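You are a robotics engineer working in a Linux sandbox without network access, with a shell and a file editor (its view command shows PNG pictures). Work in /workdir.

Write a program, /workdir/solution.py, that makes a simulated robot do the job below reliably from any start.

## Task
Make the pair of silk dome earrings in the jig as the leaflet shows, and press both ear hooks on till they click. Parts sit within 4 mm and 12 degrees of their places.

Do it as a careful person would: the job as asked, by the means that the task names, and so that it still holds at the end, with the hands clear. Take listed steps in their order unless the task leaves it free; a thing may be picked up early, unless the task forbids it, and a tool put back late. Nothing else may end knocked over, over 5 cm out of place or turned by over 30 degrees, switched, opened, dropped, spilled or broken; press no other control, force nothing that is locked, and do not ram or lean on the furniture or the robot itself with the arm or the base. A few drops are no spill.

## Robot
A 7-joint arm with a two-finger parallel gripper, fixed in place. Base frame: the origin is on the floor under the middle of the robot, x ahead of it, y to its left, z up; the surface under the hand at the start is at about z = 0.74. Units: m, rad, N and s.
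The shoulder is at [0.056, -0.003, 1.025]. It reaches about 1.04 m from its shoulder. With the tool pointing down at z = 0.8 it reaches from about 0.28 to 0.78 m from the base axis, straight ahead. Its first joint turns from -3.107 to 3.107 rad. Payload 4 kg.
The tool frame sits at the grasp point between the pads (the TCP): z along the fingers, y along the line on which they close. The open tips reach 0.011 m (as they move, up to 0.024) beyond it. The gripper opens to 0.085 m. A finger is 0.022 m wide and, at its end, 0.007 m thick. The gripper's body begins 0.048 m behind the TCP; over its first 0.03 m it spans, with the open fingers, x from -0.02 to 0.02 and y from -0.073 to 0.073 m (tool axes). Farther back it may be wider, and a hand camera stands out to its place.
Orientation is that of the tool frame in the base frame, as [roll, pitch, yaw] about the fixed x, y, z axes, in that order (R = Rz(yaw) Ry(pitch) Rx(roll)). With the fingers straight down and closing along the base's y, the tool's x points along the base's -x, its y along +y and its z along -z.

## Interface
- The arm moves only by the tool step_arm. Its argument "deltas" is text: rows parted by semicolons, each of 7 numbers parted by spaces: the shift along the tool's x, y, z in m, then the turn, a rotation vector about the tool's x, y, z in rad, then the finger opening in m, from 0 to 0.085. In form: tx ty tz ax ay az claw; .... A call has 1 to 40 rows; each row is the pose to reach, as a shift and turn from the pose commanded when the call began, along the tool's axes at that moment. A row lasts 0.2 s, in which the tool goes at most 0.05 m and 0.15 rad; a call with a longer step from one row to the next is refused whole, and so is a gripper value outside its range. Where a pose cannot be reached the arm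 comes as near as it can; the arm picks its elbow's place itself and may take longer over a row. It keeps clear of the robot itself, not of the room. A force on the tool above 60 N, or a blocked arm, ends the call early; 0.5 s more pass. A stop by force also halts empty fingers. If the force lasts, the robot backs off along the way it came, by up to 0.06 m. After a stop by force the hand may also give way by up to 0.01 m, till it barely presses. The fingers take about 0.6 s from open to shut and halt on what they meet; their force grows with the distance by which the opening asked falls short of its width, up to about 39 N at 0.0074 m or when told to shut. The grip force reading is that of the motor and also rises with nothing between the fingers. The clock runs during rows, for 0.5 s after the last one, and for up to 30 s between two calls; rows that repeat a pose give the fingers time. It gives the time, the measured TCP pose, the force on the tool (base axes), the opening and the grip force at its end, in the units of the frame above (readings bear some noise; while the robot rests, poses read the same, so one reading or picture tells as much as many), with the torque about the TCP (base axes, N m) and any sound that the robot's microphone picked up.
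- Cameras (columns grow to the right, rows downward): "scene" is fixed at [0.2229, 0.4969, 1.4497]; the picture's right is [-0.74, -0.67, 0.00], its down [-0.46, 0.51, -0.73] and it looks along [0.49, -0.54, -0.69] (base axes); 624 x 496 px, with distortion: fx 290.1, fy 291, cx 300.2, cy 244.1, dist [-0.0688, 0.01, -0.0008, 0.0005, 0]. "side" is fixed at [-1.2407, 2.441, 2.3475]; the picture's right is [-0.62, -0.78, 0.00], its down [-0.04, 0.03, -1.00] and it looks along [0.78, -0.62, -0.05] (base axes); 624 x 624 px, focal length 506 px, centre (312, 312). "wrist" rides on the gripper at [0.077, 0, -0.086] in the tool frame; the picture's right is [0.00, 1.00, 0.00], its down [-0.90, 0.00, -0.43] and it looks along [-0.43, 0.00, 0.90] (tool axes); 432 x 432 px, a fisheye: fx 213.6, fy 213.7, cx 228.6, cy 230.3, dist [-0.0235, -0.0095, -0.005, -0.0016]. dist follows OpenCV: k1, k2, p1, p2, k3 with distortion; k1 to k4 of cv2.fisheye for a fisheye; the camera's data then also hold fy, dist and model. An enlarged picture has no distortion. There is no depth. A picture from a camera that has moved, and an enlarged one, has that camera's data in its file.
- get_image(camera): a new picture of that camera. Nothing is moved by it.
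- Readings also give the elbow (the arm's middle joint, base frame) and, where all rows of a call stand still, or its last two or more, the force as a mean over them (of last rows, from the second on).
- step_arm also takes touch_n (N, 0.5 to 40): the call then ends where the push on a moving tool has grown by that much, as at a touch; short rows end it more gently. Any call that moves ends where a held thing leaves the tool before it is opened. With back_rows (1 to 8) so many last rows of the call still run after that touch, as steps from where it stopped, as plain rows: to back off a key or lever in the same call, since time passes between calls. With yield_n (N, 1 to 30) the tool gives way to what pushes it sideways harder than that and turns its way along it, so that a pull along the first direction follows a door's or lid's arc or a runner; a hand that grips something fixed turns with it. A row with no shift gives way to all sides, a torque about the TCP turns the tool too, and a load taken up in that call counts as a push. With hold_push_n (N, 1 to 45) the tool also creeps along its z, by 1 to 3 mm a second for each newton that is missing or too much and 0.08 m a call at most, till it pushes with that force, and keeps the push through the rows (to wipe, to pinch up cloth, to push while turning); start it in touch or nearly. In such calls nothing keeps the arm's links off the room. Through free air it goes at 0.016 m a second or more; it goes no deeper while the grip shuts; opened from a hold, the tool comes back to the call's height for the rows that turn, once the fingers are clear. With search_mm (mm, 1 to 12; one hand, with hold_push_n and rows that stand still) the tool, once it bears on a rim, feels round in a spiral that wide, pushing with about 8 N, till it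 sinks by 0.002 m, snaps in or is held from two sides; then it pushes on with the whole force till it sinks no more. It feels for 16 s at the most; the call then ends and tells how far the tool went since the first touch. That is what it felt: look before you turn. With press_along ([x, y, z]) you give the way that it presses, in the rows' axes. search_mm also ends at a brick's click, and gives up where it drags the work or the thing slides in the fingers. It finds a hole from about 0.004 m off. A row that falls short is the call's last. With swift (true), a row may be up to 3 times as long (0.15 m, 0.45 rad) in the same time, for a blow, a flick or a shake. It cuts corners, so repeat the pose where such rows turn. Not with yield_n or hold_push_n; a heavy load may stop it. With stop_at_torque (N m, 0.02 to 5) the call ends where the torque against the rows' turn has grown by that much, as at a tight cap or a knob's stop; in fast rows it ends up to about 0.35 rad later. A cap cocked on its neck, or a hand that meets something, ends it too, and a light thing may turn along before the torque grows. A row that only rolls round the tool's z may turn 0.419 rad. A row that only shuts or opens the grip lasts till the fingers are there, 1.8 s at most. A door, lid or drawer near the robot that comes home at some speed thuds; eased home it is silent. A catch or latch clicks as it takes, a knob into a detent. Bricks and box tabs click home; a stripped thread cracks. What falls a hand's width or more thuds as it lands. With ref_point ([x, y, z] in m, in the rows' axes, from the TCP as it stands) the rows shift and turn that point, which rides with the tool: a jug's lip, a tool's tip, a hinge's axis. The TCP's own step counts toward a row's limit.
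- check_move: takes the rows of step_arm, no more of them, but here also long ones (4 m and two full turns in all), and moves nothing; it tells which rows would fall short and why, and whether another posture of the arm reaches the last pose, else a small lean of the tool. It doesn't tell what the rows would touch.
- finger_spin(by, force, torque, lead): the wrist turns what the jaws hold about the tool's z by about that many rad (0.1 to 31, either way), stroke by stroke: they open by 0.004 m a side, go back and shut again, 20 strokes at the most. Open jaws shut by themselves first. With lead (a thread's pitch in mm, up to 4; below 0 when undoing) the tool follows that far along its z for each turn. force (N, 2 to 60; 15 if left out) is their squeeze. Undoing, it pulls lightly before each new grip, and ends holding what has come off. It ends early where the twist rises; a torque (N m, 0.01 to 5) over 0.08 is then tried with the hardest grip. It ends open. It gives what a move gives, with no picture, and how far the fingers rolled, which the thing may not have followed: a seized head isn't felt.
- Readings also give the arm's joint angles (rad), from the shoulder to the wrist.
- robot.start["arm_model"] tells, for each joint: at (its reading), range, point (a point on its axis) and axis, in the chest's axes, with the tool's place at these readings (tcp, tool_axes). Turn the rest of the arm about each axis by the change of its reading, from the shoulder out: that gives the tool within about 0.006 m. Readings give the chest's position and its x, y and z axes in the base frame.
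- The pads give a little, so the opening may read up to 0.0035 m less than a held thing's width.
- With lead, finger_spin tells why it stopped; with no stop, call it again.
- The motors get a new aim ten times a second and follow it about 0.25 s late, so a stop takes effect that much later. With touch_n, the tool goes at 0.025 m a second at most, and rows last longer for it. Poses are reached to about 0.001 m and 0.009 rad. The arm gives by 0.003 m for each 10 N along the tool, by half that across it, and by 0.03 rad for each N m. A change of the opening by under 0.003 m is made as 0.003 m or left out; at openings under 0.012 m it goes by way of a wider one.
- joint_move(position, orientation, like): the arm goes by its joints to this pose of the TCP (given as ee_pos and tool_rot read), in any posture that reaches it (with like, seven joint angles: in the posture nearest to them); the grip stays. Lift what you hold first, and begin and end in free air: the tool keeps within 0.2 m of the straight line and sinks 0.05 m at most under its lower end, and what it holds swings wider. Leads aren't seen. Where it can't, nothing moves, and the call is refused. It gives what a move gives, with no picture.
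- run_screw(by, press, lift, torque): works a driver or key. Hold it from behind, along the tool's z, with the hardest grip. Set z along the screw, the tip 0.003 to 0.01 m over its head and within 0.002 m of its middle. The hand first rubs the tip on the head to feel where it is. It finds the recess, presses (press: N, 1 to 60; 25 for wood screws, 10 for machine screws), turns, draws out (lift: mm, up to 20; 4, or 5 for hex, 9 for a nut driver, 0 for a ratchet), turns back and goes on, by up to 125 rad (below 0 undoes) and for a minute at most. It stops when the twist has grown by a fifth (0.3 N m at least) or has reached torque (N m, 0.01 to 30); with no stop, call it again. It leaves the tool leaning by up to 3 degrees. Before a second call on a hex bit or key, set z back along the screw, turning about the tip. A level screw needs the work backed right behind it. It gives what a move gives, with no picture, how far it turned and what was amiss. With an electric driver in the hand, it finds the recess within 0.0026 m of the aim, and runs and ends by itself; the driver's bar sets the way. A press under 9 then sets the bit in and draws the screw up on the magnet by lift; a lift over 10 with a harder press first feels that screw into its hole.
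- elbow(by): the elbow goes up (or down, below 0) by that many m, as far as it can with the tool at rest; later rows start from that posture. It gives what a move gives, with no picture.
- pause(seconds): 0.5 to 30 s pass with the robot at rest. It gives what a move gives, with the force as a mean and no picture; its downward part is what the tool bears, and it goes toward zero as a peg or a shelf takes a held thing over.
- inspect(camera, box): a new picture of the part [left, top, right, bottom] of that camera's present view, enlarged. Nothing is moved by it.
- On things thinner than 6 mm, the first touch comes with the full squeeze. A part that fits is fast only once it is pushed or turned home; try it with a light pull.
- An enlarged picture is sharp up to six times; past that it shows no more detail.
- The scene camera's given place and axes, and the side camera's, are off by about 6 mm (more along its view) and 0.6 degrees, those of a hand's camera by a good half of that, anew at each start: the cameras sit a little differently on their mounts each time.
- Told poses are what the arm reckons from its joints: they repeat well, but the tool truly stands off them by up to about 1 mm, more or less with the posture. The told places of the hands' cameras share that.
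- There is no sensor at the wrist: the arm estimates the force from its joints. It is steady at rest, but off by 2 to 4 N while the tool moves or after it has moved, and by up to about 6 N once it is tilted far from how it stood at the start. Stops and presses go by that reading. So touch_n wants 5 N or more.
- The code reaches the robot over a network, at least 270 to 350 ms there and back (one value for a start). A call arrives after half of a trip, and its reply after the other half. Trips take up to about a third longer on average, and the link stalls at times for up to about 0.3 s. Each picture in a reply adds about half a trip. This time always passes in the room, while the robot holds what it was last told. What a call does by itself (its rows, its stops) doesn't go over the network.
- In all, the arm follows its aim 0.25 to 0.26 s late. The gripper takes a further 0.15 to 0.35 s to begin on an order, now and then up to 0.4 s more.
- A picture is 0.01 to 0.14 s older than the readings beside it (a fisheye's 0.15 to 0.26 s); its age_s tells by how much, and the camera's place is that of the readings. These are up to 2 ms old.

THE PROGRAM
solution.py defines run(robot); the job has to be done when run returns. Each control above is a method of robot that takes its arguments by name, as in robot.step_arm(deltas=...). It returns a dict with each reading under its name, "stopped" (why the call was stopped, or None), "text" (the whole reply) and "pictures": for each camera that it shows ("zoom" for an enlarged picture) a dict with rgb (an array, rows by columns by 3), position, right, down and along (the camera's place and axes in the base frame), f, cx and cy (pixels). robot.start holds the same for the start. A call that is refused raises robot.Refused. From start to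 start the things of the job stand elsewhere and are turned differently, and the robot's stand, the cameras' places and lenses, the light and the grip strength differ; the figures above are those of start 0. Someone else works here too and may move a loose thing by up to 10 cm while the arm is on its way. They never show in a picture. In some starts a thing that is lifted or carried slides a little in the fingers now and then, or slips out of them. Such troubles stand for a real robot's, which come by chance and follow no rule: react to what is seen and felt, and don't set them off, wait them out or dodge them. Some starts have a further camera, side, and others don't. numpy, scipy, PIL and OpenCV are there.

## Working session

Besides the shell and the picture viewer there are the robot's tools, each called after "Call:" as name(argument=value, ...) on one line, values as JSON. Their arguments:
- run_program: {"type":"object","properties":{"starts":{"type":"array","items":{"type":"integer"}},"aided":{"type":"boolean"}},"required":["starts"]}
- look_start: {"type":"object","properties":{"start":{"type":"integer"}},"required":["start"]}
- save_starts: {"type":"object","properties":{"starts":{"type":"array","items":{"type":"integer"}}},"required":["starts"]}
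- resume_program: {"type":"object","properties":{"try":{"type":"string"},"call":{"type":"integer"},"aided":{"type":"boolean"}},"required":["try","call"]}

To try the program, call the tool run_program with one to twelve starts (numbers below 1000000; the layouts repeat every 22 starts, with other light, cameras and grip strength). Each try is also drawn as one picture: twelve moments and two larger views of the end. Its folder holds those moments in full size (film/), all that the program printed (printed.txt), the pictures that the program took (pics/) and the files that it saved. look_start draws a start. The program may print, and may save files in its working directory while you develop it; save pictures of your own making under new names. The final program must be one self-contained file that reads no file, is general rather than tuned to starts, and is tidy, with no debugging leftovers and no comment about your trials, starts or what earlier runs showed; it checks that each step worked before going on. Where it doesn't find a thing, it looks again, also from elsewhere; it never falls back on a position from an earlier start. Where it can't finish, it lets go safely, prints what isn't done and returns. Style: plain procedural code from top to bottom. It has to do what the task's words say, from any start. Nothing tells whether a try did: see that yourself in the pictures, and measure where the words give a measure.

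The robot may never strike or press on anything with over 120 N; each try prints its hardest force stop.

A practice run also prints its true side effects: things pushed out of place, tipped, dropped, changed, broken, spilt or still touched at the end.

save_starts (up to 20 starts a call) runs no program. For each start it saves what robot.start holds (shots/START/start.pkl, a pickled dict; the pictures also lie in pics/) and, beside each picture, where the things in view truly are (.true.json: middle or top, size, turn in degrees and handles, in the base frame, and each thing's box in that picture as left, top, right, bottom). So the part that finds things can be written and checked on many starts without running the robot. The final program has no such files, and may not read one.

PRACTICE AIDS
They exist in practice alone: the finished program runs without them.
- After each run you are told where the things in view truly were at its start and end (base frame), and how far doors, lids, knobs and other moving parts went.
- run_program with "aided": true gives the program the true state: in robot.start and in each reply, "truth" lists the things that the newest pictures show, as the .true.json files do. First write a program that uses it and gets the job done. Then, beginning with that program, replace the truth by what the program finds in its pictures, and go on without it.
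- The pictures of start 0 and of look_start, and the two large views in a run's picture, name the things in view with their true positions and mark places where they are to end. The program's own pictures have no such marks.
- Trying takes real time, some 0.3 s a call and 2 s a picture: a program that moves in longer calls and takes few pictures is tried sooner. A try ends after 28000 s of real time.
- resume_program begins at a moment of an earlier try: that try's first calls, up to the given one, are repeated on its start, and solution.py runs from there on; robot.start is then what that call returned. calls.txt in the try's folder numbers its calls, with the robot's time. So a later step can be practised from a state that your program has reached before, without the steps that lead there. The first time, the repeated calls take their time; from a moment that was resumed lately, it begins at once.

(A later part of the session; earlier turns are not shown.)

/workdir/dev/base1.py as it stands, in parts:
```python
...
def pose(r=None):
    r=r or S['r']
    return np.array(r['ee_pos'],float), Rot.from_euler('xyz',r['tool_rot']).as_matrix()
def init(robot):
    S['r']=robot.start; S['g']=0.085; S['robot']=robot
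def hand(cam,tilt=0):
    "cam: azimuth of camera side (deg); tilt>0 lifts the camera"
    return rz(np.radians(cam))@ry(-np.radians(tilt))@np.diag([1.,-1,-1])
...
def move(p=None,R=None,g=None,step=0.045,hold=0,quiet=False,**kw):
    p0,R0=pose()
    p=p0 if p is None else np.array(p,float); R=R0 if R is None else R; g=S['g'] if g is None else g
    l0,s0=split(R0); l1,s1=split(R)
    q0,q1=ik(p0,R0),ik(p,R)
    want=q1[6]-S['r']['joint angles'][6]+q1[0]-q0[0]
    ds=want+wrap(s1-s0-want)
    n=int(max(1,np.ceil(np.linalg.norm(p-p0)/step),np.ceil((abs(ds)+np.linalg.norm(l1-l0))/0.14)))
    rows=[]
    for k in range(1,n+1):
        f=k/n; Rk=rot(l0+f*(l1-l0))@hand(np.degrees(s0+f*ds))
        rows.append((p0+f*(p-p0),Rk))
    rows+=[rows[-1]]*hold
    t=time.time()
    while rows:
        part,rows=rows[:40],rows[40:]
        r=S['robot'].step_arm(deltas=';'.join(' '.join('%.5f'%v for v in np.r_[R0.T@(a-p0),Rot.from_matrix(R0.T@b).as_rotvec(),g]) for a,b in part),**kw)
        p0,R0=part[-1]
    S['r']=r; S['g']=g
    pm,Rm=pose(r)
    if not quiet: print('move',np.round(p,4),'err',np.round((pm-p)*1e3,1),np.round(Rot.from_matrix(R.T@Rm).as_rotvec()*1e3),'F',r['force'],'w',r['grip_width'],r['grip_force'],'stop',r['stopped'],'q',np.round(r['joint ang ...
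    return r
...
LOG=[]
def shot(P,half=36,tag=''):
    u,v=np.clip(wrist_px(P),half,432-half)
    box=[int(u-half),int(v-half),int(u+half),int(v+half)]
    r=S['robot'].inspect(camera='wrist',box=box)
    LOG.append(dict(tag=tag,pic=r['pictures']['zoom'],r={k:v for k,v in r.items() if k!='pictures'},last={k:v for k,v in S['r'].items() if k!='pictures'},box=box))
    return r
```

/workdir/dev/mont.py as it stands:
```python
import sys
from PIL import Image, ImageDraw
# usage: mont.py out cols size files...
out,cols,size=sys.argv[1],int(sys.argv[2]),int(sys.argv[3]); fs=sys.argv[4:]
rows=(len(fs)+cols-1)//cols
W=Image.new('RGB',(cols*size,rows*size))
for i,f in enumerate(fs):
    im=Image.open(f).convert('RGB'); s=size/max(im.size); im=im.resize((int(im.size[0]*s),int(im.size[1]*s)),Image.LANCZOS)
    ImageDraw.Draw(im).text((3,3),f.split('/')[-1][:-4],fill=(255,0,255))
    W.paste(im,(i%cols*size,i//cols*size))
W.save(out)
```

View /tmp/m.png

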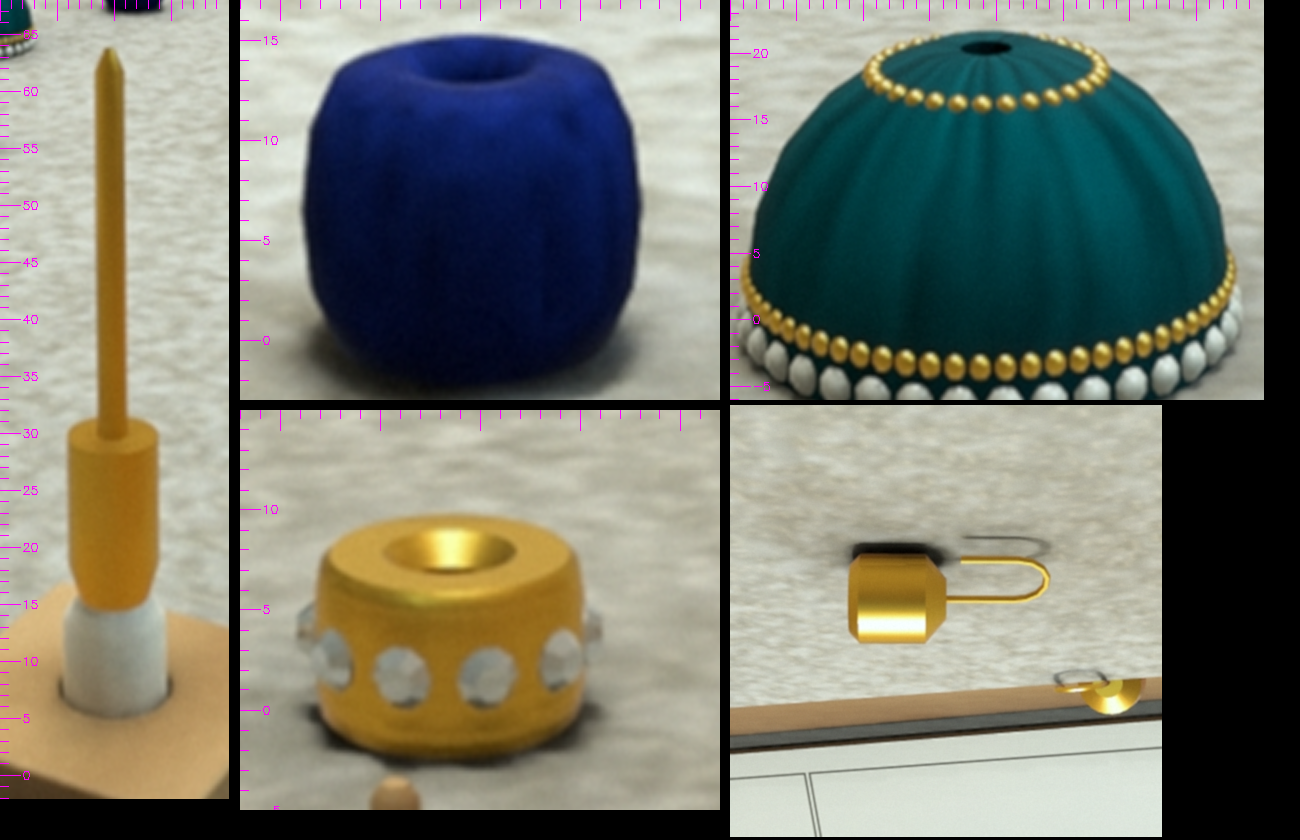

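```bash
cd /workdir
cat dev/base1.py > solution.py; cat >> solution.py <<'E'
def tip(): p,R=pose(); return p+0.024*R[:,2]
def pick(P,z,R,w,tag):
    move([P[0],P[1],0.88],R,g=w+0.02,quiet=True)
    move([P[0],P[1],z+0.024+0.01],R,step=0.03,quiet=True)
    move([P[0],P[1],z+0.024],R,step=0.005,touch_n=6)
    move(g=0.0)
    shot(tip(),45,tag+' grasp')
    move([P[0],P[1],0.88],R,step=0.02)
    shot(tip(),45,tag+' lifted')
def run(robot):
  try:
    init(robot)
    R=hand(90)
    H=[[0.4393,0.0394],[0.4409,-0.0402]]
    for P,h,off in (([0.55,0.16],H[0],0),([0.55,-0.11],H[1],0.002)):
        pick(P,0.751+0.019,R,0.009,'pin')
        move([h[0]+off,h[1],0.88],R,quiet=True)
        move([h[0]+off,h[1],0.763+0.019+0.024+0.004],R,step=0.02)
        shot([h[0],h[1],0.775],45,'over hole')
        r=move([h[0]+off,h[1],0.763+0.019+0.024-0.016],R,step=0.002,touch_n=6); print(r['text'][-250:])
        if pose()[0][2]>0.763+0.043-0.004:
            r=move(hold=3,hold_push_n=8,search_mm=4); print(r['text'])
        move(g=0.03,hold=2)
        move([h[0],h[1],0.88],R,step=0.02)
        shot([h[0],h[1],0.79],45,'pin set')
    for nm,P,w,h,off in (('dome',[0.644,0.104],0.036,H[0],0.0),('spacer',[0.625,-0.042],0.014,H[0],0.0),('bead',[0.615,0.186],0.017,H[0],0)):
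        pick(P,0.751+0.0015,R,w,nm)
        move([h[0]+off,h[1],0.88],R,quiet=True)
        move([h[0]+off,h[1],0.817+0.024+0.008],R,step=0.02)
        shot([h[0],h[1],0.82],45,'over pin')
        r=move([h[0]+off,h[1],0.763+0.024],R,step=0.002,touch_n=6); print(r['text'][-250:])
        shot(tip(),45,'seated')
        move(g=w+0.015,hold=2)
        move([h[0],h[1],0.88],R,step=0.02)
        shot([h[0],h[1],0.80],45,nm+' set')
  finally:
    pickle.dump(LOG,open('log.pkl','wb'))
E
```

```text
(no output)
```

Call:
resume_program(try="005_start1", call=10)

```text
start 1: the program ran to its end; ended at 143 s after 74 calls; force stops 0; side effects: none; picture: runs/007_start1/film.png
truly, at the start (base frame, m): earring jig middle [0.523, -0.005, 0.762], turned -179.0 degrees; pearl drop pin middle [0.55, 0.16, 0.783], turned -90.0 degrees; silk dome middle [0.725, -0.076, 0.761], turned 9.0 degrees; stone spacer middle [0.625, -0.042, 0.755], turned -169.0 degrees; silk bead middle [0.615, 0.186, 0.758], turned 8.0 degrees; pearl drop pin middle [0.55, -0.11, 0.783], turned -90.0 degrees; silk dome middle [0.644, 0.104, 0.761], turned -129.0 degrees; stone spacer middle [0.621, -0.155, 0.755], turned -7.0 degrees; silk bead middle [0.709, -0.134, 0.758], turned -42.0 degrees; ear hook middle [0.676, 0.01, 0.757], turned 163.0 degrees; ear hook middle [0.755, 0.019, 0.75], turned -90.0 degrees; earring board middle [0.635, 0.025, 0.749], turned -90.0 degrees
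truly, at the end (base frame, m): earring jig middle [0.441, -0.001, 0.751], turned -90.0 degrees; pearl drop pin middle [0.44, 0.039, 0.784], turned -90.0 degrees; silk dome middle [0.725, -0.076, 0.761], turned 9.0 degrees; stone spacer middle [0.44, 0.04, 0.789], turned -168.0 degrees; silk bead middle [0.44, 0.04, 0.8], turned 10.0 degrees; pearl drop pin middle [0.451, -0.067, 0.767], turned 26.0 degrees; silk dome middle [0.44, 0.039, 0.775], turned -130.0 degrees; stone spacer middle [0.621, -0.155, 0.755], turned -7.0 degrees; silk bead middle [0.709, -0.134, 0.758], turned -42.0 degrees; ear hook middle [0.676, 0.01, 0.757], turned 163.0 degrees; ear hook middle [0.756, 0.019, 0.75], turned -90.0 degrees; earring board middle [0.635, 0.025, 0.749], turned -90.0 degrees
-0.2  0.8 -0.2  1.3  0.2  1.1  1.5] t 106.8
move [0.4393 0.0394 0.849 ] err [ 0.8 -0.2 -0.5] [ 2. -2.  4.] F [0.5, 0.4, 0.4] w 0.0137 38.7 stop None q [-0.1  0.5 -0.2  2.   0.2  0.7  1.3] t 110.3
move [0.4393 0.0394 0.787 ] err [ 0.7  0.7 22.9] [2. 7. 2.] F [0.2, -0.7, 1.4] w 0.0137 38.8 stop stopped in row 22: the force on the tool changed by as much as was asked; the commanded pose now lies on the row's line, as far along as the tool got q [-0.1  0.6 -0.2  2.   0.2  0.6  1.3] t 116.1
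t position: [0.0001, 0.0002, 1.0246]
chest axes: [[1.0, 0.0, 0.0], [0.0, 1.0, 0.0], [0.0, 0.0, 1.0]]
stopped in row 22: the force on the tool changed by as much as was asked; the commanded pose now lies on the row's line, as far along as the tool got
move [0.44   0.0401 0.8099] err [-0.1 -0.1  0.1] [-0.  0.  2.] F [0.2, -0.6, 0.5] w 0.0289 0.1 stop None q [-0.1  0.6 -0.2  2.   0.2  0.6  1.3] t 118.5
move [0.4393 0.0394 0.88  ] err [-0.3 -0.2  0.5] [-2. -2. -5.] F [-0.3, 0.1, -1.5] w 0.0289 0.1 stop None q [-0.1  0.4 -0.3  2.   0.2  0.8  1.3] t 120.2
move [0.615  0.186  0.7765] err [-0.4  0.1  0.3] [ 2. -3.  4.] F [0.3, 0.0, -0.4] w 0.0367 0.1 stop None q [ 0.2  0.9 -0.2  1.3  0.2  0.9  1.1] t 125.7
move [0.6146 0.1861 0.7768] err [ 0.1 -0.1  0.4] [0. 0. 0.] F [0.2, 0.1, -0.5] w 0.0156 38.3 stop None q [ 0.2  0.9 -0.2  1.3  0.2  0.9  1.1] t 127.2
move [0.615 0.186 0.88 ] err [-0.1  0.1 -0.3] [-2. -2.  4.] F [-0.4, 0.0, -0.4] w 0.0156 38.7 stop None q [ 0.2  0.8 -0.2  1.2  0.2  1.1  1.1] t 129.9
move [0.4393 0.0394 0.849 ] err [ 0.2  0.1 -0.4] [2. 2. 2.] F [0.4, -0.4, 0.8] w 0.0156 38.3 stop None q [-0.1  0.5 -0.2  2.   0.2  0.7  1.3] t 133.7
move [0.4393 0.0394 0.787 ] err [ 1.2  0.3 32. ] [-2.  5.  4.] F [0.2, 0.1, 2.8] w 0.0156 39.2 stop stopped in row 18: the force on the tool changed by as much as was asked; the commanded pose now lies on the row's line, as far along as the tool got q [-0.1  0.5 -0.2  2.   0.2  0.6  1.3] t 138.7
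t position: [0.0001, 0.0002, 1.0246]
chest axes: [[1.0, 0.0, 0.0], [0.0, 1.0, 0.0], [0.0, 0.0, 1.0]]
stopped in row 18: the force on the tool changed by as much as was asked; the commanded pose now lies on the row's line, as far along as the tool got
move [0.4405 0.0397 0.819 ] err [-0.8  0.2  0. ] [ 1. -9. -2.] F [0.6, -0.3, 0.1] w 0.0324 0.0 stop None q [-0.1  0.5 -0.2  2.   0.2  0.6  1.3] t 141.2
move [0.4393 0.0394 0.88  ] err [ 0.1 -0.8 -0.7] [2. 7. 2.] F [0.1, -1.1, -1.4] w 0.0324 0.1 stop None q [-0.1  0.4 -0.3  2.   0.1  0.8  1.3] t 142.8
```

```bash
cd /workdir; d=$(ls -d runs/* | tail -1); cut -c1-210 $d/printed.txt | sed 's/ q \[.*//' | grep -v -e '^chest' -e '^joint' -e '^elbow' | head -40;  python3 dev/mont.py /tmp/m.png 6 270 $(ls $d/pics/*zoom.png | tail -23)
```

```text
move [0.55  0.16  0.794] err [ 0.2 -0.2 -0.6] [4. 1. 4.] F [0.0, -1.3, -0.3] w 0.0296 0.2 stop None
move [0.5502 0.1598 0.7934] err [-0.2  0.   0.1] [0. 0. 0.] F [-0.2, -1.2, 0.0] w 0.0082 38.7 stop None
move [0.55 0.16 0.88] err [ 0.4  0.3 -0.1] [ 2.  2. -5.] F [1.0, -0.6, -1.0] w 0.0082 38.5 stop None
move [0.4393 0.0394 0.81  ] err [ 0.  -0.3 -0.5] [ 2. -2.  4.] F [0.2, 0.0, 0.0] w 0.0082 39.1 stop None
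move [0.4393 0.0394 0.79  ] err [ 0.3 -0.5  4.7] [ 1. -2.  4.] F [1.9, -1.1, 1.0] w 0.0082 38.8 stop stopped in row 10: the force on the tool changed by as much as was asked; the commanded pose now lies on the 
t position: [0.0001, 0.0002, 1.0246]
stopped in row 10: the force on the tool changed by as much as was asked; the commanded pose now lies on the row's line, as far along as the tool got
move [0.4396 0.0389 0.7947] err [-0.4  0.  -0.1] [0. 0. 0.] F [0.7, -1.1, 0.4] w 0.0304 0.0 stop None
move [0.4393 0.0394 0.88  ] err [0.  0.  0.2] [-1. -2. -7.] F [1.1, -0.7, -1.4] w 0.0304 0.0 stop None
move [ 0.55  -0.11   0.794] err [ 0.4 -0.1  0.4] [-2. -2.  2.] F [0.7, -1.5, 0.0] w 0.0304 0.0 stop None
move [ 0.5504 -0.1101  0.7944] err [-0.4  0.   0. ] [0. 0. 0.] F [-0.2, -1.7, 0.1] w 0.0082 38.5 stop None
move [ 0.55 -0.11  0.88] err [ 0.9 -0.5  0.7] [ 4. -0. -7.] F [0.5, 0.0, -0.8] w 0.0082 38.6 stop None
move [ 0.4429 -0.0402  0.81  ] err [1.5 0.  1.7] [-4. -0.  3.] F [1.1, -0.5, 4.0] w 0.0 29.0 stop None
move [ 0.4429 -0.0402  0.79  ] err [ 2.2 -0.4 21.2] [-7. -5.  2.] F [0.0, 0.3, 2.1] w 0.0 28.7 stop stopped in row 4: the force on the tool changed by as much as was asked; the commanded pose now lies on the ro
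st position: [0.0001, 0.0002, 1.0246]
stopped in row 4: the force on the tool changed by as much as was asked; the commanded pose now lies on the row's line, as far along as the tool got
move [ 0.4451 -0.0406  0.8112] err [-0.3 -3.2 -7.3] [ 4. -2. -5.] F [-1.0, -1.8, -0.5] w 0.0 31.8 stop stopped in row 4: the held thing left the tool; the commanded pose is now the measured one
time: 67.0
ee_pos: [0.4448, -0.0438, 0.8039]
tool_rot: [3.139, 0.007, 1.574]
force: [-1.0, -1.8, -0.5]
mean force: [1.71, -1.72, 6.54]
moment: [0.2, -0.19, -0.15]
grip_width: 0.0
grip_force: 31.8
the tool went since the first touch: [0.0001, -0.0034, -0.0072]
stopped in row 4: the held thing left the tool; the commanded pose is now the measured one
move [ 0.4448 -0.0438  0.8039] err [ 0.1 -0.1  0.1] [-1. -0. -0.] F [-1.0, -1.8, -0.3] w 0.03 0.1 stop None
move [ 0.4409 -0.0402  0.88  ] err [-0.2  0.4  0. ] [-0.  2. -5.] F [0.5, -0.9, -1.7] w 0.03 0.1 stop None
move [0.644  0.104  0.7765] err [0.  0.  0.2] [-4. -2.  2.] F [-0.2, 0.3, -1.4] w 0.0562 0.0 stop None
move [0.644  0.104  0.7767] err [-0.1 -0.1  0.2] [0. 0. 0.] F [-0.4, 0.5, -1.2] w 0.023 36.8 stop None
move [0.644 0.104 0.88 ] err [ 0.3  0.5 -0.2] [4. 0. 4.] F [-0.3, -0.4, -0.9] w 0.023 36.2 stop None
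move [0.4393 0.0394 0.849 ] err [-0.4  1.  -0.8] [-0. -0.  4.] F [0.0, -1.9, 0.6] w 0.0226 37.1 stop None
move [0.4393 0.0394 0.787 ] err [ 1.  -0.7  4.6] [-0. -0.  4.] F [-0.5, -0.6, 2.1] w 0.0226 35.7 stop stopped in row 31: the force on the tool changed by as much as was asked; the commanded pose now lies on the
t position: [0.0001, 0.0002, 1.0246]
stopped in row 31: the force on the tool changed by as much as was asked; the commanded pose now lies on the row's line, as far along as the tool got
move [0.4403 0.0387 0.7916] err [0.1 0.1 0. ] [ 1. -0. -9.] F [0.4, -1.1, 0.4] w 0.0511 0.2 stop None
move [0.4393 0.0394 0.88  ] err [-0.2  0.5 -0.1] [-4. -0.  2.] F [-0.1, -1.1, -0.7] w 0.0511 0.0 stop None
move [ 0.625  -0.042   0.7765] err [ 0.1 -0.4 -0.1] [2. 0. 4.] F [0.2, -1.1, 0.3] w 0.0339 0.0 stop None
move [ 0.6251 -0.0424  0.7764] err [ 0.   0.1 -0.3] [0. 0. 0.] F [0.3, -0.9, 0.2] w 0.0137 38.6 stop None
```

View /tmp/m.png

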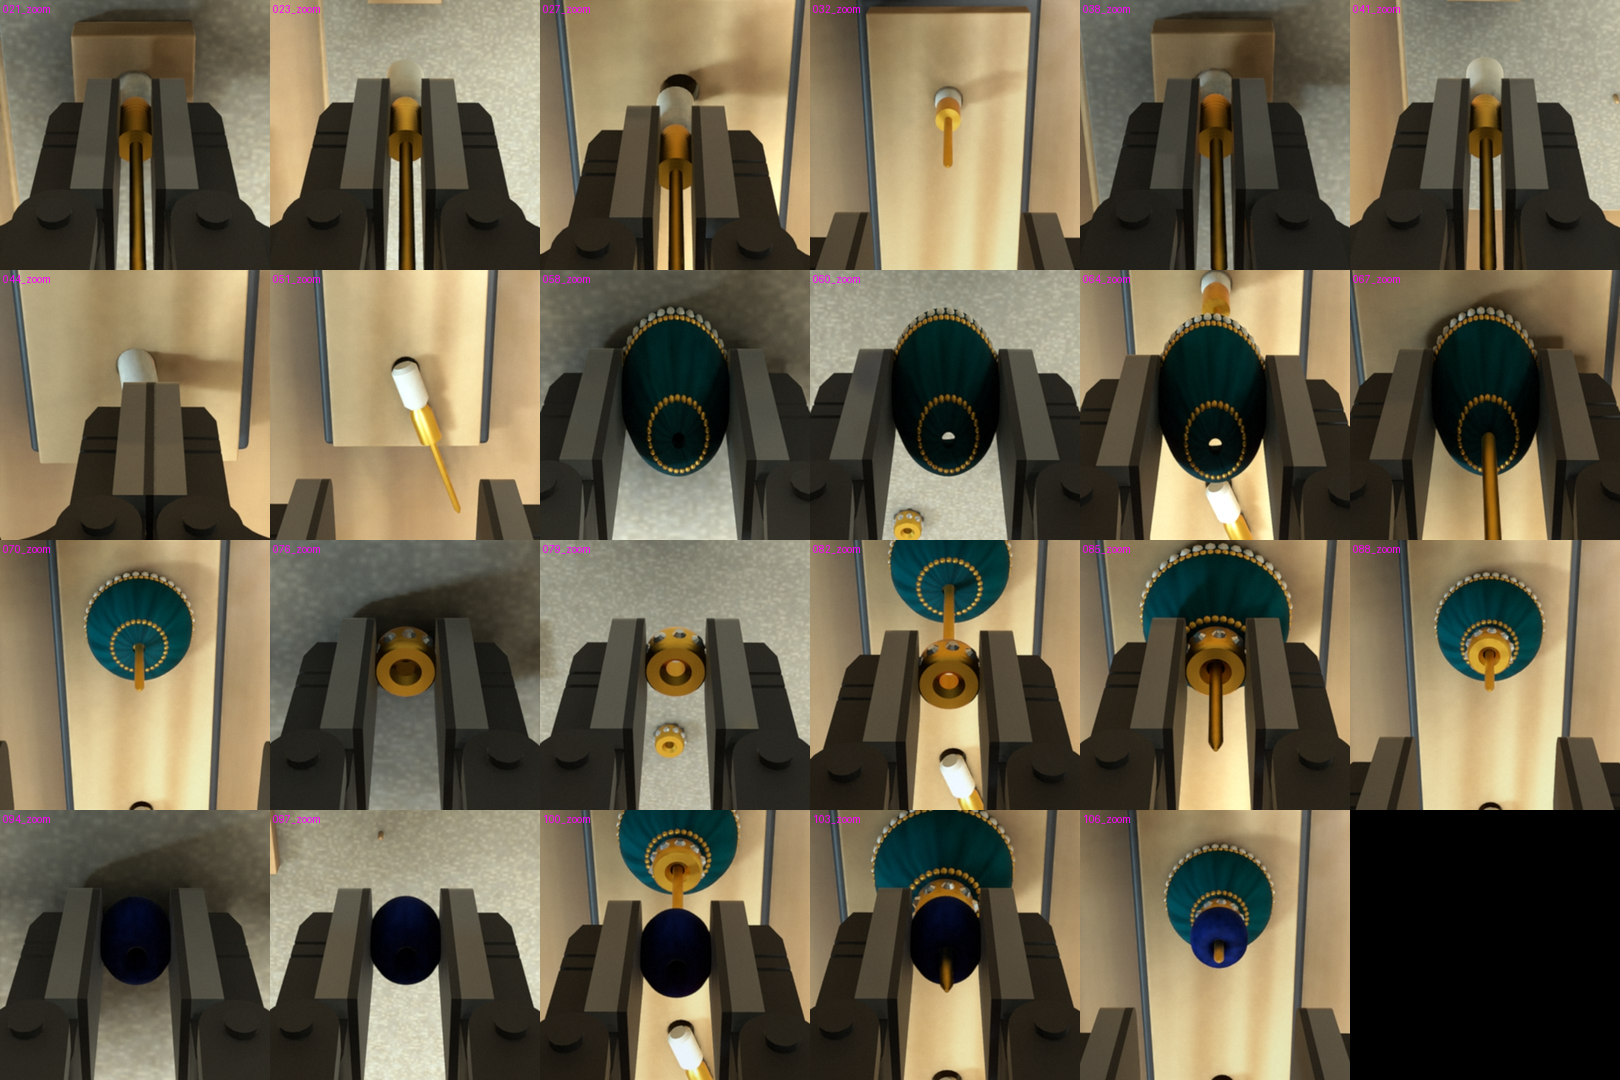

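```bash
cd /workdir; tail -4 runs/007_start1/calls.txt; cat dev/base1.py > solution.py; cat >> solution.py <<'E'
def tip(): p,R=pose(); return p+0.024*R[:,2]
def run(robot):
  try:
    init(robot)
    a=np.array([0.292,0.956,0]); b=np.array([0.6718,-0.0039,0.7575])
    R=hand(73,-40)
    corner=b+0.010*a; corner[2]=0.7522
    p=corner-0.024*R[:,2]-0.011*R[:,0]
    move(p+[0,0,0.1],R,g=0.03)
    move(p+[0,0,0.015],R,step=0.03)
    shot(b,40,'pre')
    move(p,R,step=0.004,touch_n=6)
    move(g=0.0)
    p0,R0=pose()
    bt=R0.T@(b-p0); at=R0.T@a
    print(bt,at)
    shot(tip(),40,'grasp')
    move(p+[0,0,0.1],R,step=0.02)
    shot(tip(),40,'lift')
    R=hand(180-20,50)
    T=np.array([0.440,0.0395,0.816])
    print(R@at)
    move(T+[0,0,0.05]-R@bt,R)
    move(T+[0.012,-0.005,0.01]-R@bt,R)
    shot(tip(),40,'beside')
    move(T+[0,0,0.003]-R@bt,R,step=0.01)
    shot(tip(),40,'over')
    r=move(T+[0,0,-0.012]-R@bt,R,step=0.001,touch_n=5)
    p1,R1=pose(); print('bottom at',p1+R1@bt,r['text'][-300:])
    shot(tip(),40,'touch')
    robot.inspect(camera='scene',box=[220,130,330,240])
    move(g=0.03,hold=2)
    shot(tip(),40,'open')
    move(pose()[0]-0.04*R[:,2],R,step=0.01)
    shot(T,40,'left')
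    robot.inspect(camera='scene',box=[220,130,330,240])
    move(T+[0,0,0.07],hand(90))
    shot(T,40,'above')
  finally:
    pickle.dump(LOG,open('log.pkl','wb'))
E
```

```text
81 139.1 s inspect
82 141.2 s step_arm
83 142.8 s step_arm
84 143.2 s inspect
```

Call:
resume_program(try="007_start1", call=84)

```text
start 1: the program ran to its end; ended at 177 s after 23 calls; force stops 0; side effects: none; picture: runs/008_start1/film.png
truly, at the start (base frame, m): earring jig middle [0.523, -0.005, 0.762], turned -179.0 degrees; pearl drop pin middle [0.55, 0.16, 0.783], turned -90.0 degrees; silk dome middle [0.725, -0.076, 0.761], turned 9.0 degrees; stone spacer middle [0.625, -0.042, 0.755], turned -169.0 degrees; silk bead middle [0.615, 0.186, 0.758], turned 8.0 degrees; pearl drop pin middle [0.55, -0.11, 0.783], turned -90.0 degrees; silk dome middle [0.644, 0.104, 0.761], turned -129.0 degrees; stone spacer middle [0.621, -0.155, 0.755], turned -7.0 degrees; silk bead middle [0.709, -0.134, 0.758], turned -42.0 degrees; ear hook middle [0.676, 0.01, 0.757], turned 163.0 degrees; ear hook middle [0.755, 0.019, 0.75], turned -90.0 degrees; earring board middle [0.635, 0.025, 0.749], turned -90.0 degrees
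truly, at the end (base frame, m): earring jig middle [0.44, 0.001, 0.751], turned -90.0 degrees; pearl drop pin middle [0.44, 0.041, 0.784], turned -90.0 degrees; silk dome middle [0.725, -0.076, 0.761], turned 9.0 degrees; stone spacer middle [0.625, -0.042, 0.755], turned -169.0 degrees; silk bead middle [0.615, 0.186, 0.758], turned 8.0 degrees; pearl drop pin middle [0.44, -0.039, 0.784], turned -89.0 degrees; silk dome middle [0.638, 0.094, 0.762], turned -75.0 degrees; stone spacer middle [0.621, -0.155, 0.755], turned -7.0 degrees; silk bead middle [0.709, -0.134, 0.758], turned -42.0 degrees; ear hook middle [0.439, 0.04, 0.824], turned -139.0 degrees; ear hook middle [0.757, 0.018, 0.751], turned -82.0 degrees; earring board middle [0.635, 0.025, 0.749], turned -90.0 degrees
move [0.6768 0.0124 0.8777] err [-0.7  0.  -0.9] [ 2.  4. -4.] F [-0.5, 1.4, 2.2] w 0.0289 0.0 stop None q [0.3 1.2 0.2 0.5 0.4 1.8 1. ] t 147.2
move [0.6768 0.0124 0.7927] err [ 0.8 -0.7  0.3] [ 2. -7.  9.] F [-0.9, 1.9, 2.1] w 0.0289 0.1 stop None q [0.3 1.3 0.2 0.6 0.4 1.7 1. ] t 148.7
move [0.6768 0.0124 0.7777] err [-0.9  0.3 -0.5] [ 3.  2. -4.] F [-0.7, 0.1, 2.5] w 0.0289 0.1 stop None q [0.3 1.3 0.2 0.6 0.4 1.6 1. ] t 150.8
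move [0.6759 0.0127 0.7772] err [0.1 0.  0.2] [ 0.  1. -0.] F [-1.2, 0.1, 2.4] w 0.0129 38.6 stop None q [0.3 1.3 0.2 0.6 0.4 1.6 1. ] t 152.3
[-0.00039506  0.00092588  0.0262335 ] [ 7.67738143e-01  4.21129044e-04 -6.40139021e-01]
move [0.6768 0.0124 0.8777] err [-0.6 -0.2  0.5] [ 2.  3. -5.] F [-0.9, 1.3, 0.6] w 0.0129 38.4 stop None q [0.3 1.2 0.2 0.5 0.4 1.8 1. ] t 154.9
[-0.00278558  0.00146202  0.99959497]
move [0.4583 0.0318 0.8832] err [ 0.2 -0.  -1. ] [ 2. -7. -0.] F [2.0, 2.4, 2.4] w 0.0129 38.9 stop None q [-0.3  1.1 -0.5  1.1  0.1  1.8  2.6] t 160.1
move [0.4703 0.0268 0.8432] err [ 1.3  0.3 -0.3] [5. 0. 1.] F [1.7, 2.2, 2.5] w 0.0129 38.7 stop None q [-0.3  1.2 -0.5  1.   0.1  1.8  2.7] t 161.2
move [0.4583 0.0318 0.8362] err [-1.4 -0.2  0.3] [-4.  2.  2.] F [0.6, 1.6, 2.2] w 0.0129 38.9 stop None q [-0.3  1.1 -0.5  1.1  0.1  1.8  2.6] t 162.9
move [0.4583 0.0318 0.8212] err [-0.3 -0.5  6. ] [-6.  3.  4.] F [0.9, 1.0, 4.4] w 0.0129 38.2 stop stopped in row 13: the force on the tool changed by as much as was asked; the commanded pose now lies on the row's line, as far along as the tool got q [-0.3  1.2 -0.5  1.1  0.1  1.7  2.7] t 166.9
bottom at [0.4396758  0.03911624 0.81010204] a turn about the tool's z of: [6.283, -1.047]
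chest position: [0.0001, 0.0002, 1.0246]
chest axes: [[1.0, 0.0, 0.0], [0.0, 1.0, 0.0], [0.0, 0.0, 1.0]]
stopped in row 13: the force on the tool changed by as much as was asked; the commanded pose now lies on the row's line, as far along as the tool got
move [0.458  0.0313 0.8272] err [0. 0. 0.] [0. 0. 0.] F [0.7, 0.8, 3.0] w 0.03 0.0 stop None q [-0.3  1.2 -0.5  1.1  0.1  1.7  2.7] t 169.7
move [0.4868 0.0208 0.8529] err [ 0.5 -0.1 -0.2] [ 1. -7. -4.] F [1.0, 1.7, 1.9] w 0.03 0.2 stop None q [-0.3  1.2 -0.5  1.   0.1  1.9  2.7] t 171.9
move [0.44   0.0395 0.886 ] err [-0.2  0.   0.6] [-2.  3. -1.] F [0.3, -0.8, -2.0] w 0.03 0.1 stop None q [-0.   0.4 -0.2  2.   0.1  0.8  1.4] t 176.7
```

```bash
cd /workdir; d=$(ls -d runs/* | tail -1); python3 dev/mont.py /tmp/m.png 4 340 $(ls $d/pics/*zoom.png | tail -11)
```

```text
(no output)
```

View /tmp/m.png

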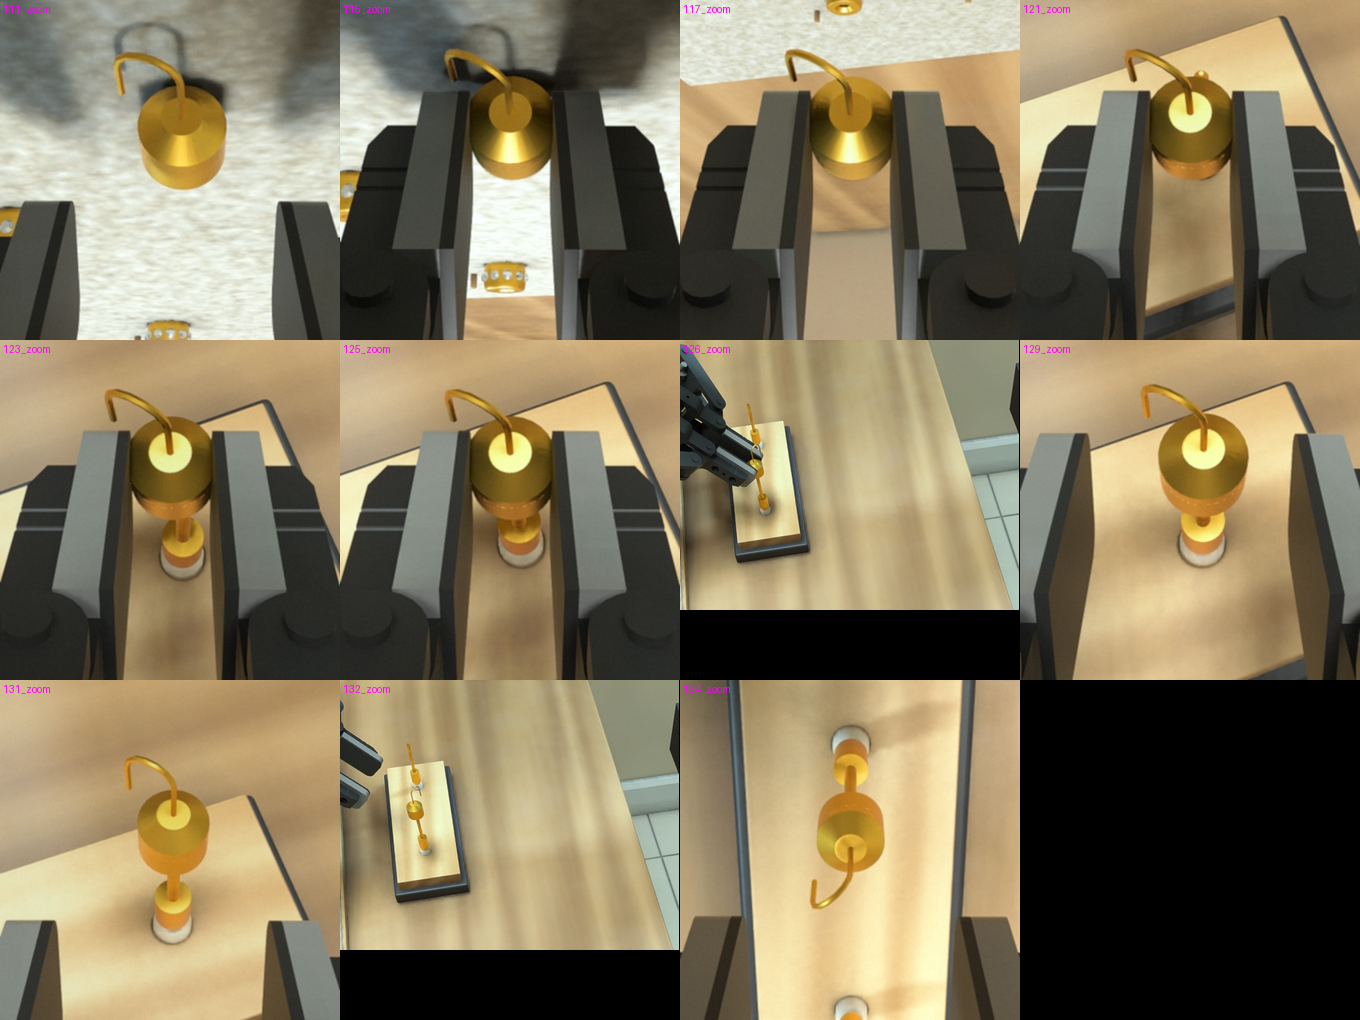

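```bash
cd /workdir
cat dev/base1.py | sed "s/,'q',np.round(r\['joint angles'\],1)//; s/'stop',r\['stopped'\]/'stop',(r['stopped'] or '')[10:60]/" > solution.py; cat >> solution.py <<'E'
def tip(): p,R=pose(); return p+0.024*R[:,2]
def extra(r): print('   ',{k:v for k,v in r.items() if k not in ('text','time','ee_pos','tool_rot','force','moment','grip_width','grip_force','joint angles','elbow','chest position','chest axes','pictures','truth') and not k.startswith('joints')})
def pick(P,z,R,w,tag,g=0.0):
    print('==',tag)
    move([P[0],P[1],0.88],R,g=w+0.02,quiet=True)
    move([P[0],P[1],z+0.024+0.01],R,step=0.03,quiet=True)
    move([P[0],P[1],z+0.024],R,step=0.005,touch_n=6,quiet=True)
    move(g=g)
    shot(tip(),45,tag+' grasp')
    move([P[0],P[1],0.88],R,step=0.02,quiet=True)
def run(robot):
  try:
    init(robot)
    R=hand(90)
    H=[[0.4393,0.0394],[0.4409,-0.0402]]
    for P,h,off in (([0.55,0.16],H[0],0.0012),([0.55,-0.11],H[1],0.0025)):
        pick(P,0.751+0.019,R,0.009,'pin')
        move([h[0]+off,h[1],0.88],R,quiet=True)
        shot(tip(),45,'carried')
        move([h[0]+off,h[1],0.763+0.019+0.024+0.01],R,step=0.02)
        r=move([h[0]+off,h[1],0.763+0.019+0.024-0.016],R,step=0.002,touch_n=6)
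        if pose()[0][2]>0.763+0.043-0.004:
            r=move(hold=3,hold_push_n=8,search_mm=4); extra(r)
        move(g=0.03,hold=2)
        move([h[0],h[1],0.88],R,step=0.02,quiet=True)
    for nm,P,w,h,off,g in (('dome',[0.644,0.104],0.036,H[0],0.003,0.032),('spacer',[0.625,-0.042],0.014,H[0],0.002,0),('bead',[0.615,0.186],0.017,H[0],-0.002,0)):
        pick(P,0.751+0.0015,R,w,nm,g)
        move([h[0]+off,h[1],0.88],R,quiet=True)
        shot(tip(),45,'carried')
        move([h[0]+off,h[1],0.817+0.024+0.008],R,step=0.02)
        r=move([h[0]+off,h[1],0.763+0.024],R,step=0.002,touch_n=6)
        shot(tip(),45,'seated')
        move(g=w+0.015,hold=2)
        move([h[0],h[1],0.88],R,step=0.02,quiet=True)
    a=np.array([0.292,0.956,0]); b=np.array([0.6718,-0.0039,0.7575])
    R=hand(73,-40)
    corner=b+0.010*a; corner[2]=0.7522
    p=corner-0.024*R[:,2]-0.011*R[:,0]
    move(p+[0,0,0.1],R,g=0.03,quiet=True)
    move(p+[0,0,0.015],R,step=0.03,quiet=True)
    move(p,R,step=0.004,touch_n=6)
    move(g=0.0)
    p0,R0=pose()
    bt=R0.T@(b-p0); bt[1]=0
    move(p+[0,0,0.1],R,step=0.02,quiet=True)
    R=hand(180-20,50)
    T=np.array([0.440,0.0395,0.816])
    move(T+[0,0,0.05]-R@bt,R,quiet=True)
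    move(T+[0,0.0015,0.003]-R@bt,R,step=0.01)
    r=move(T+[0,0.0015,-0.012]-R@bt,R,step=0.001,touch_n=5)
    p1,R1=pose(); print('bottom at',p1+R1@bt); extra(r)
    move(g=0.03,hold=2)
    move(pose()[0]-0.04*R[:,2],R,step=0.01,quiet=True)
    move(T+[0,0,0.07],hand(41),quiet=True)
    shot(T,40,'above')
    move([0.44,0.0395,0.81+0.003+0.024],step=0.005,touch_n=6)
    move(g=0)
    shot(T,40,'top grasp')
    move(R=hand(90))
    for n in (8,12,16,22,30):
        r=move(pose()[0]-[0,0,0.012],step=0.001,touch_n=n); extra(r)
        if 'click' in r['text']: break
    shot(T,40,'pressed')
    move(g=0.03,hold=2)
    move(T+[0,0,0.07],quiet=True)
    shot(T,40,'end')
    robot.inspect(camera='scene',box=[220,130,330,240])
  finally:
    pickle.dump(LOG,open('log.pkl','wb'))
E
```

```text
(no output)
```

Call:
resume_program(try="005_start1", call=10)

```text
start 1: the program ran to its end; ended at 193 s after 90 calls; force stops 0; side effects: none; picture: runs/009_start1/film.png
truly, at the start (base frame, m): earring jig middle [0.523, -0.005, 0.762], turned -179.0 degrees; pearl drop pin middle [0.55, 0.16, 0.783], turned -90.0 degrees; silk dome middle [0.725, -0.076, 0.761], turned 9.0 degrees; stone spacer middle [0.625, -0.042, 0.755], turned -169.0 degrees; silk bead middle [0.615, 0.186, 0.758], turned 8.0 degrees; pearl drop pin middle [0.55, -0.11, 0.783], turned -90.0 degrees; silk dome middle [0.644, 0.104, 0.761], turned -129.0 degrees; stone spacer middle [0.621, -0.155, 0.755], turned -7.0 degrees; silk bead middle [0.709, -0.134, 0.758], turned -42.0 degrees; ear hook middle [0.676, 0.01, 0.757], turned 163.0 degrees; ear hook middle [0.755, 0.019, 0.75], turned -90.0 degrees; earring board middle [0.635, 0.025, 0.749], turned -90.0 degrees
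truly, at the end (base frame, m): earring jig middle [0.446, 0.0, 0.751], turned -88.0 degrees; pearl drop pin middle [0.444, 0.04, 0.784], turned -87.0 degrees; silk dome middle [0.725, -0.076, 0.761], turned 9.0 degrees; stone spacer middle [0.443, 0.04, 0.789], turned -168.0 degrees; silk bead middle [0.312, 0.079, 0.748], turned 177.0 degrees; pearl drop pin middle [0.447, -0.04, 0.784], turned -90.0 degrees; silk dome middle [0.444, 0.04, 0.775], turned -135.0 degrees; stone spacer middle [0.621, -0.155, 0.755], turned -7.0 degrees; silk bead middle [0.709, -0.134, 0.758], turned -42.0 degrees; ear hook middle [0.378, 0.096, 0.754], turned -99.0 degrees; ear hook middle [0.755, 0.019, 0.75], turned -90.0 degrees; earring board middle [0.635, 0.025, 0.749], turned -90.0 degrees
[-0.6  0.7  0.2] [-0. -0. -4.] F [0.5, 0.5, 0.9] w 0.0296 0.1 stop  t 168.1
move [0.4394 0.0402 0.8372] err [ 1.2 -1.1  1.8] [-1.  1. -0.] F [-0.1, 0.2, 4.6] w 0.0 29.1 stop  t 169.6
move [0.4406 0.0391 0.839 ] err [-0.2  0.9  0.5] [ -3.  -3. 419.] F [0.5, 0.1, 1.1] w 0.0 30.8 stop  row 4: the held thing left the tool; the commande t 172.0
move [0.4404 0.04   0.8275] err [ 0.5  0.3 11.7] [ 2. -0.  2.] F [0.6, -0.9, 1.5] w 0.0 31.5 stop  row 6: the force on the tool changed by as much a t 174.0
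    {'stopped': "stopped in row 6: the force on the tool changed by as much as was asked; the commanded pose now lies on the row's line, as far along as the tool got", 'stopped in row 6': "the force on the tool changed by as much as was asked; the commanded pose now lies on the row's line, as far along as the tool got"}
move [0.4409 0.0403 0.8272] err [ 0.3 -0.3 12. ] [-6.  4. -2.] F [0.5, -1.4, -0.1] w 0.0 31.3 stop  row 9: the force on the tool changed by as much a t 176.8
    {'stopped': "stopped in row 9: the force on the tool changed by as much as was asked; the commanded pose now lies on the row's line, as far along as the tool got", 'stopped in row 9': "the force on the tool changed by as much as was asked; the commanded pose now lies on the row's line, as far along as the tool got"}
move [0.4412 0.04   0.8272] err [ 0.9  0.1 12. ] [0. 5. 0.] F [0.5, 0.0, 2.9] w 0.0 32.0 stop  row 10: the force on the tool changed by as much  t 179.6
    {'stopped': "stopped in row 10: the force on the tool changed by as much as was asked; the commanded pose now lies on the row's line, as far along as the tool got", 'stopped in row 10': "the force on the tool changed by as much as was asked; the commanded pose now lies on the row's line, as far along as the tool got"}
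move [0.4421 0.0401 0.8272] err [ 2.4  0.6 12.1] [-10.  -0.  -0.] F [0.2, -0.4, 1.9] w 0.0 31.2 stop  row 13: the force on the tool changed by as much  t 183.3
    {'stopped': "stopped in row 13: the force on the tool changed by as much as was asked; the commanded pose now lies on the row's line, as far along as the tool got", 'stopped in row 13': "the force on the tool changed by as much as was asked; the commanded pose now lies on the row's line, as far along as the tool got"}
move [0.4445 0.0407 0.8273] err [ 4.  -0.1 11. ] [-12.   4.   2.] F [0.6, -1.1, 23.9] w 0.0 28.7 stop  t 186.7
    {'stopped': None}
move [0.4485 0.0406 0.8383] err [0.7 0.  1.1] [-2.  1.  0.] F [0.0, -0.7, -0.2] w 0.03 0.0 stop  t 190.1
```

```bash
cd /workdir; d=$(ls -d runs/* | tail -1); head -24 $d/printed.txt | cut -c1-200;  python3 dev/mont.py /tmp/m.png 6 270 $(ls $d/pics/*zoom.png | tail -18)
```

```text
== pin
move [0.5502 0.1598 0.7934] err [-0.2  0.   0.1] [0. 0. 0.] F [-0.2, -1.2, 0.0] w 0.0082 38.7 stop  t 32.6
move [0.4405 0.0394 0.816 ] err [-0.3 -0.5 -0.4] [-2. -4.  2.] F [0.1, -0.3, 0.4] w 0.0082 38.2 stop  t 38.8
move [0.4405 0.0394 0.79  ] err [ 0.1 -0.6  4.7] [-0.  4. -0.] F [0.6, -0.4, 1.0] w 0.0082 38.3 stop  row 13: the force on the tool changed by as much  t 42.4
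move [0.4406 0.0388 0.7947] err [0. 0. 0.] [0. 0. 0.] F [1.1, -0.1, 0.7] w 0.0304 0.2 stop  t 44.4
== pin
move [ 0.5497 -0.1105  0.7933] err [-0.3  0.1  0.2] [ 2.  0. -0.] F [1.2, -1.7, 0.3] w 0.0082 38.9 stop  t 52.6
move [ 0.4434 -0.0402  0.816 ] err [ 0.4 -0.2  0.4] [ 2. -2.  2.] F [1.1, 0.1, 0.0] w 0.0082 39.3 stop  t 58.5
move [ 0.4434 -0.0402  0.79  ] err [ 0.3  0.4 15.7] [2. 0. 2.] F [-0.3, 0.8, 0.4] w 0.0082 39.4 stop  row 8: the force on the tool changed by as much a t 60.9
move [ 0.4437 -0.0398  0.8057] err [  3.8  -1.1 -11. ] [14.  5. -5.] F [-1.1, -1.4, 0.2] w 0.0082 39.4 stop  row 4: it sank and bears again, or is held from t t 68.4
    {'stopped': 'stopped in row 4: it sank and bears again, or is held from two sides; the commanded pose is now the measured one', 'mean force': [-0.99, -0.71, 7.02], 'the tool went since the first t
move [ 0.4475 -0.0409  0.7947] err [0. 0. 0.] [-2. -0.  0.] F [-0.6, -1.7, -1.0] w 0.0304 0.0 stop  t 70.2
== dome
move [0.6438 0.1045 0.7752] err [ 0.  -0.1  0.6] [ 4.  0. -1.] F [0.6, 0.2, 0.2] w 0.0308 22.3 stop  t 78.7
move [0.4423 0.0394 0.849 ] err [ 0.6  0.2 -0.5] [ 2.  1. -4.] F [-0.2, -0.8, -0.4] w 0.0328 1.2 stop  t 84.3
move [0.4423 0.0394 0.787 ] err [ 0.3 -0.1  1.8] [-2.  2.  5.] F [1.0, 0.3, 4.1] w 0.0328 1.9 stop  t 91.3
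move [0.4426 0.0393 0.7888] err [-0.4  0.1 -1.2] [ 2.  0. -0.] F [0.5, 0.3, 0.8] w 0.0515 0.1 stop  t 93.7
== spacer
move [ 0.6251 -0.0418  0.7761] err [ 0.  -0.1  0.1] [-2.  9.  0.] F [-1.6, -1.1, -0.3] w 0.0137 38.7 stop  t 102.0
move [0.4413 0.0394 0.849 ] err [-0.3  0.   0.1] [-2.  5.  2.] F [0.0, -0.6, 1.4] w 0.0137 38.9 stop  t 108.4
move [0.4413 0.0394 0.787 ] err [ 0.6  0.  23.3] [-4.  2. -2.] F [1.0, -0.2, -0.7] w 0.0137 38.1 stop  row 23: the force on the tool changed by as much  t 114.0
move [0.4419 0.0394 0.8103] err [0.1 0.1 0.1] [ 2. -0.  2.] F [0.8, -0.3, -1.0] w 0.0289 0.1 stop  t 116.4
== bead
move [0.6147 0.1851 0.7766] err [-0.3  0.2 -0.1] [-2.  0.  0.] F [-0.4, 0.1, -0.2] w 0.0156 39.2 stop  t 125.0
```

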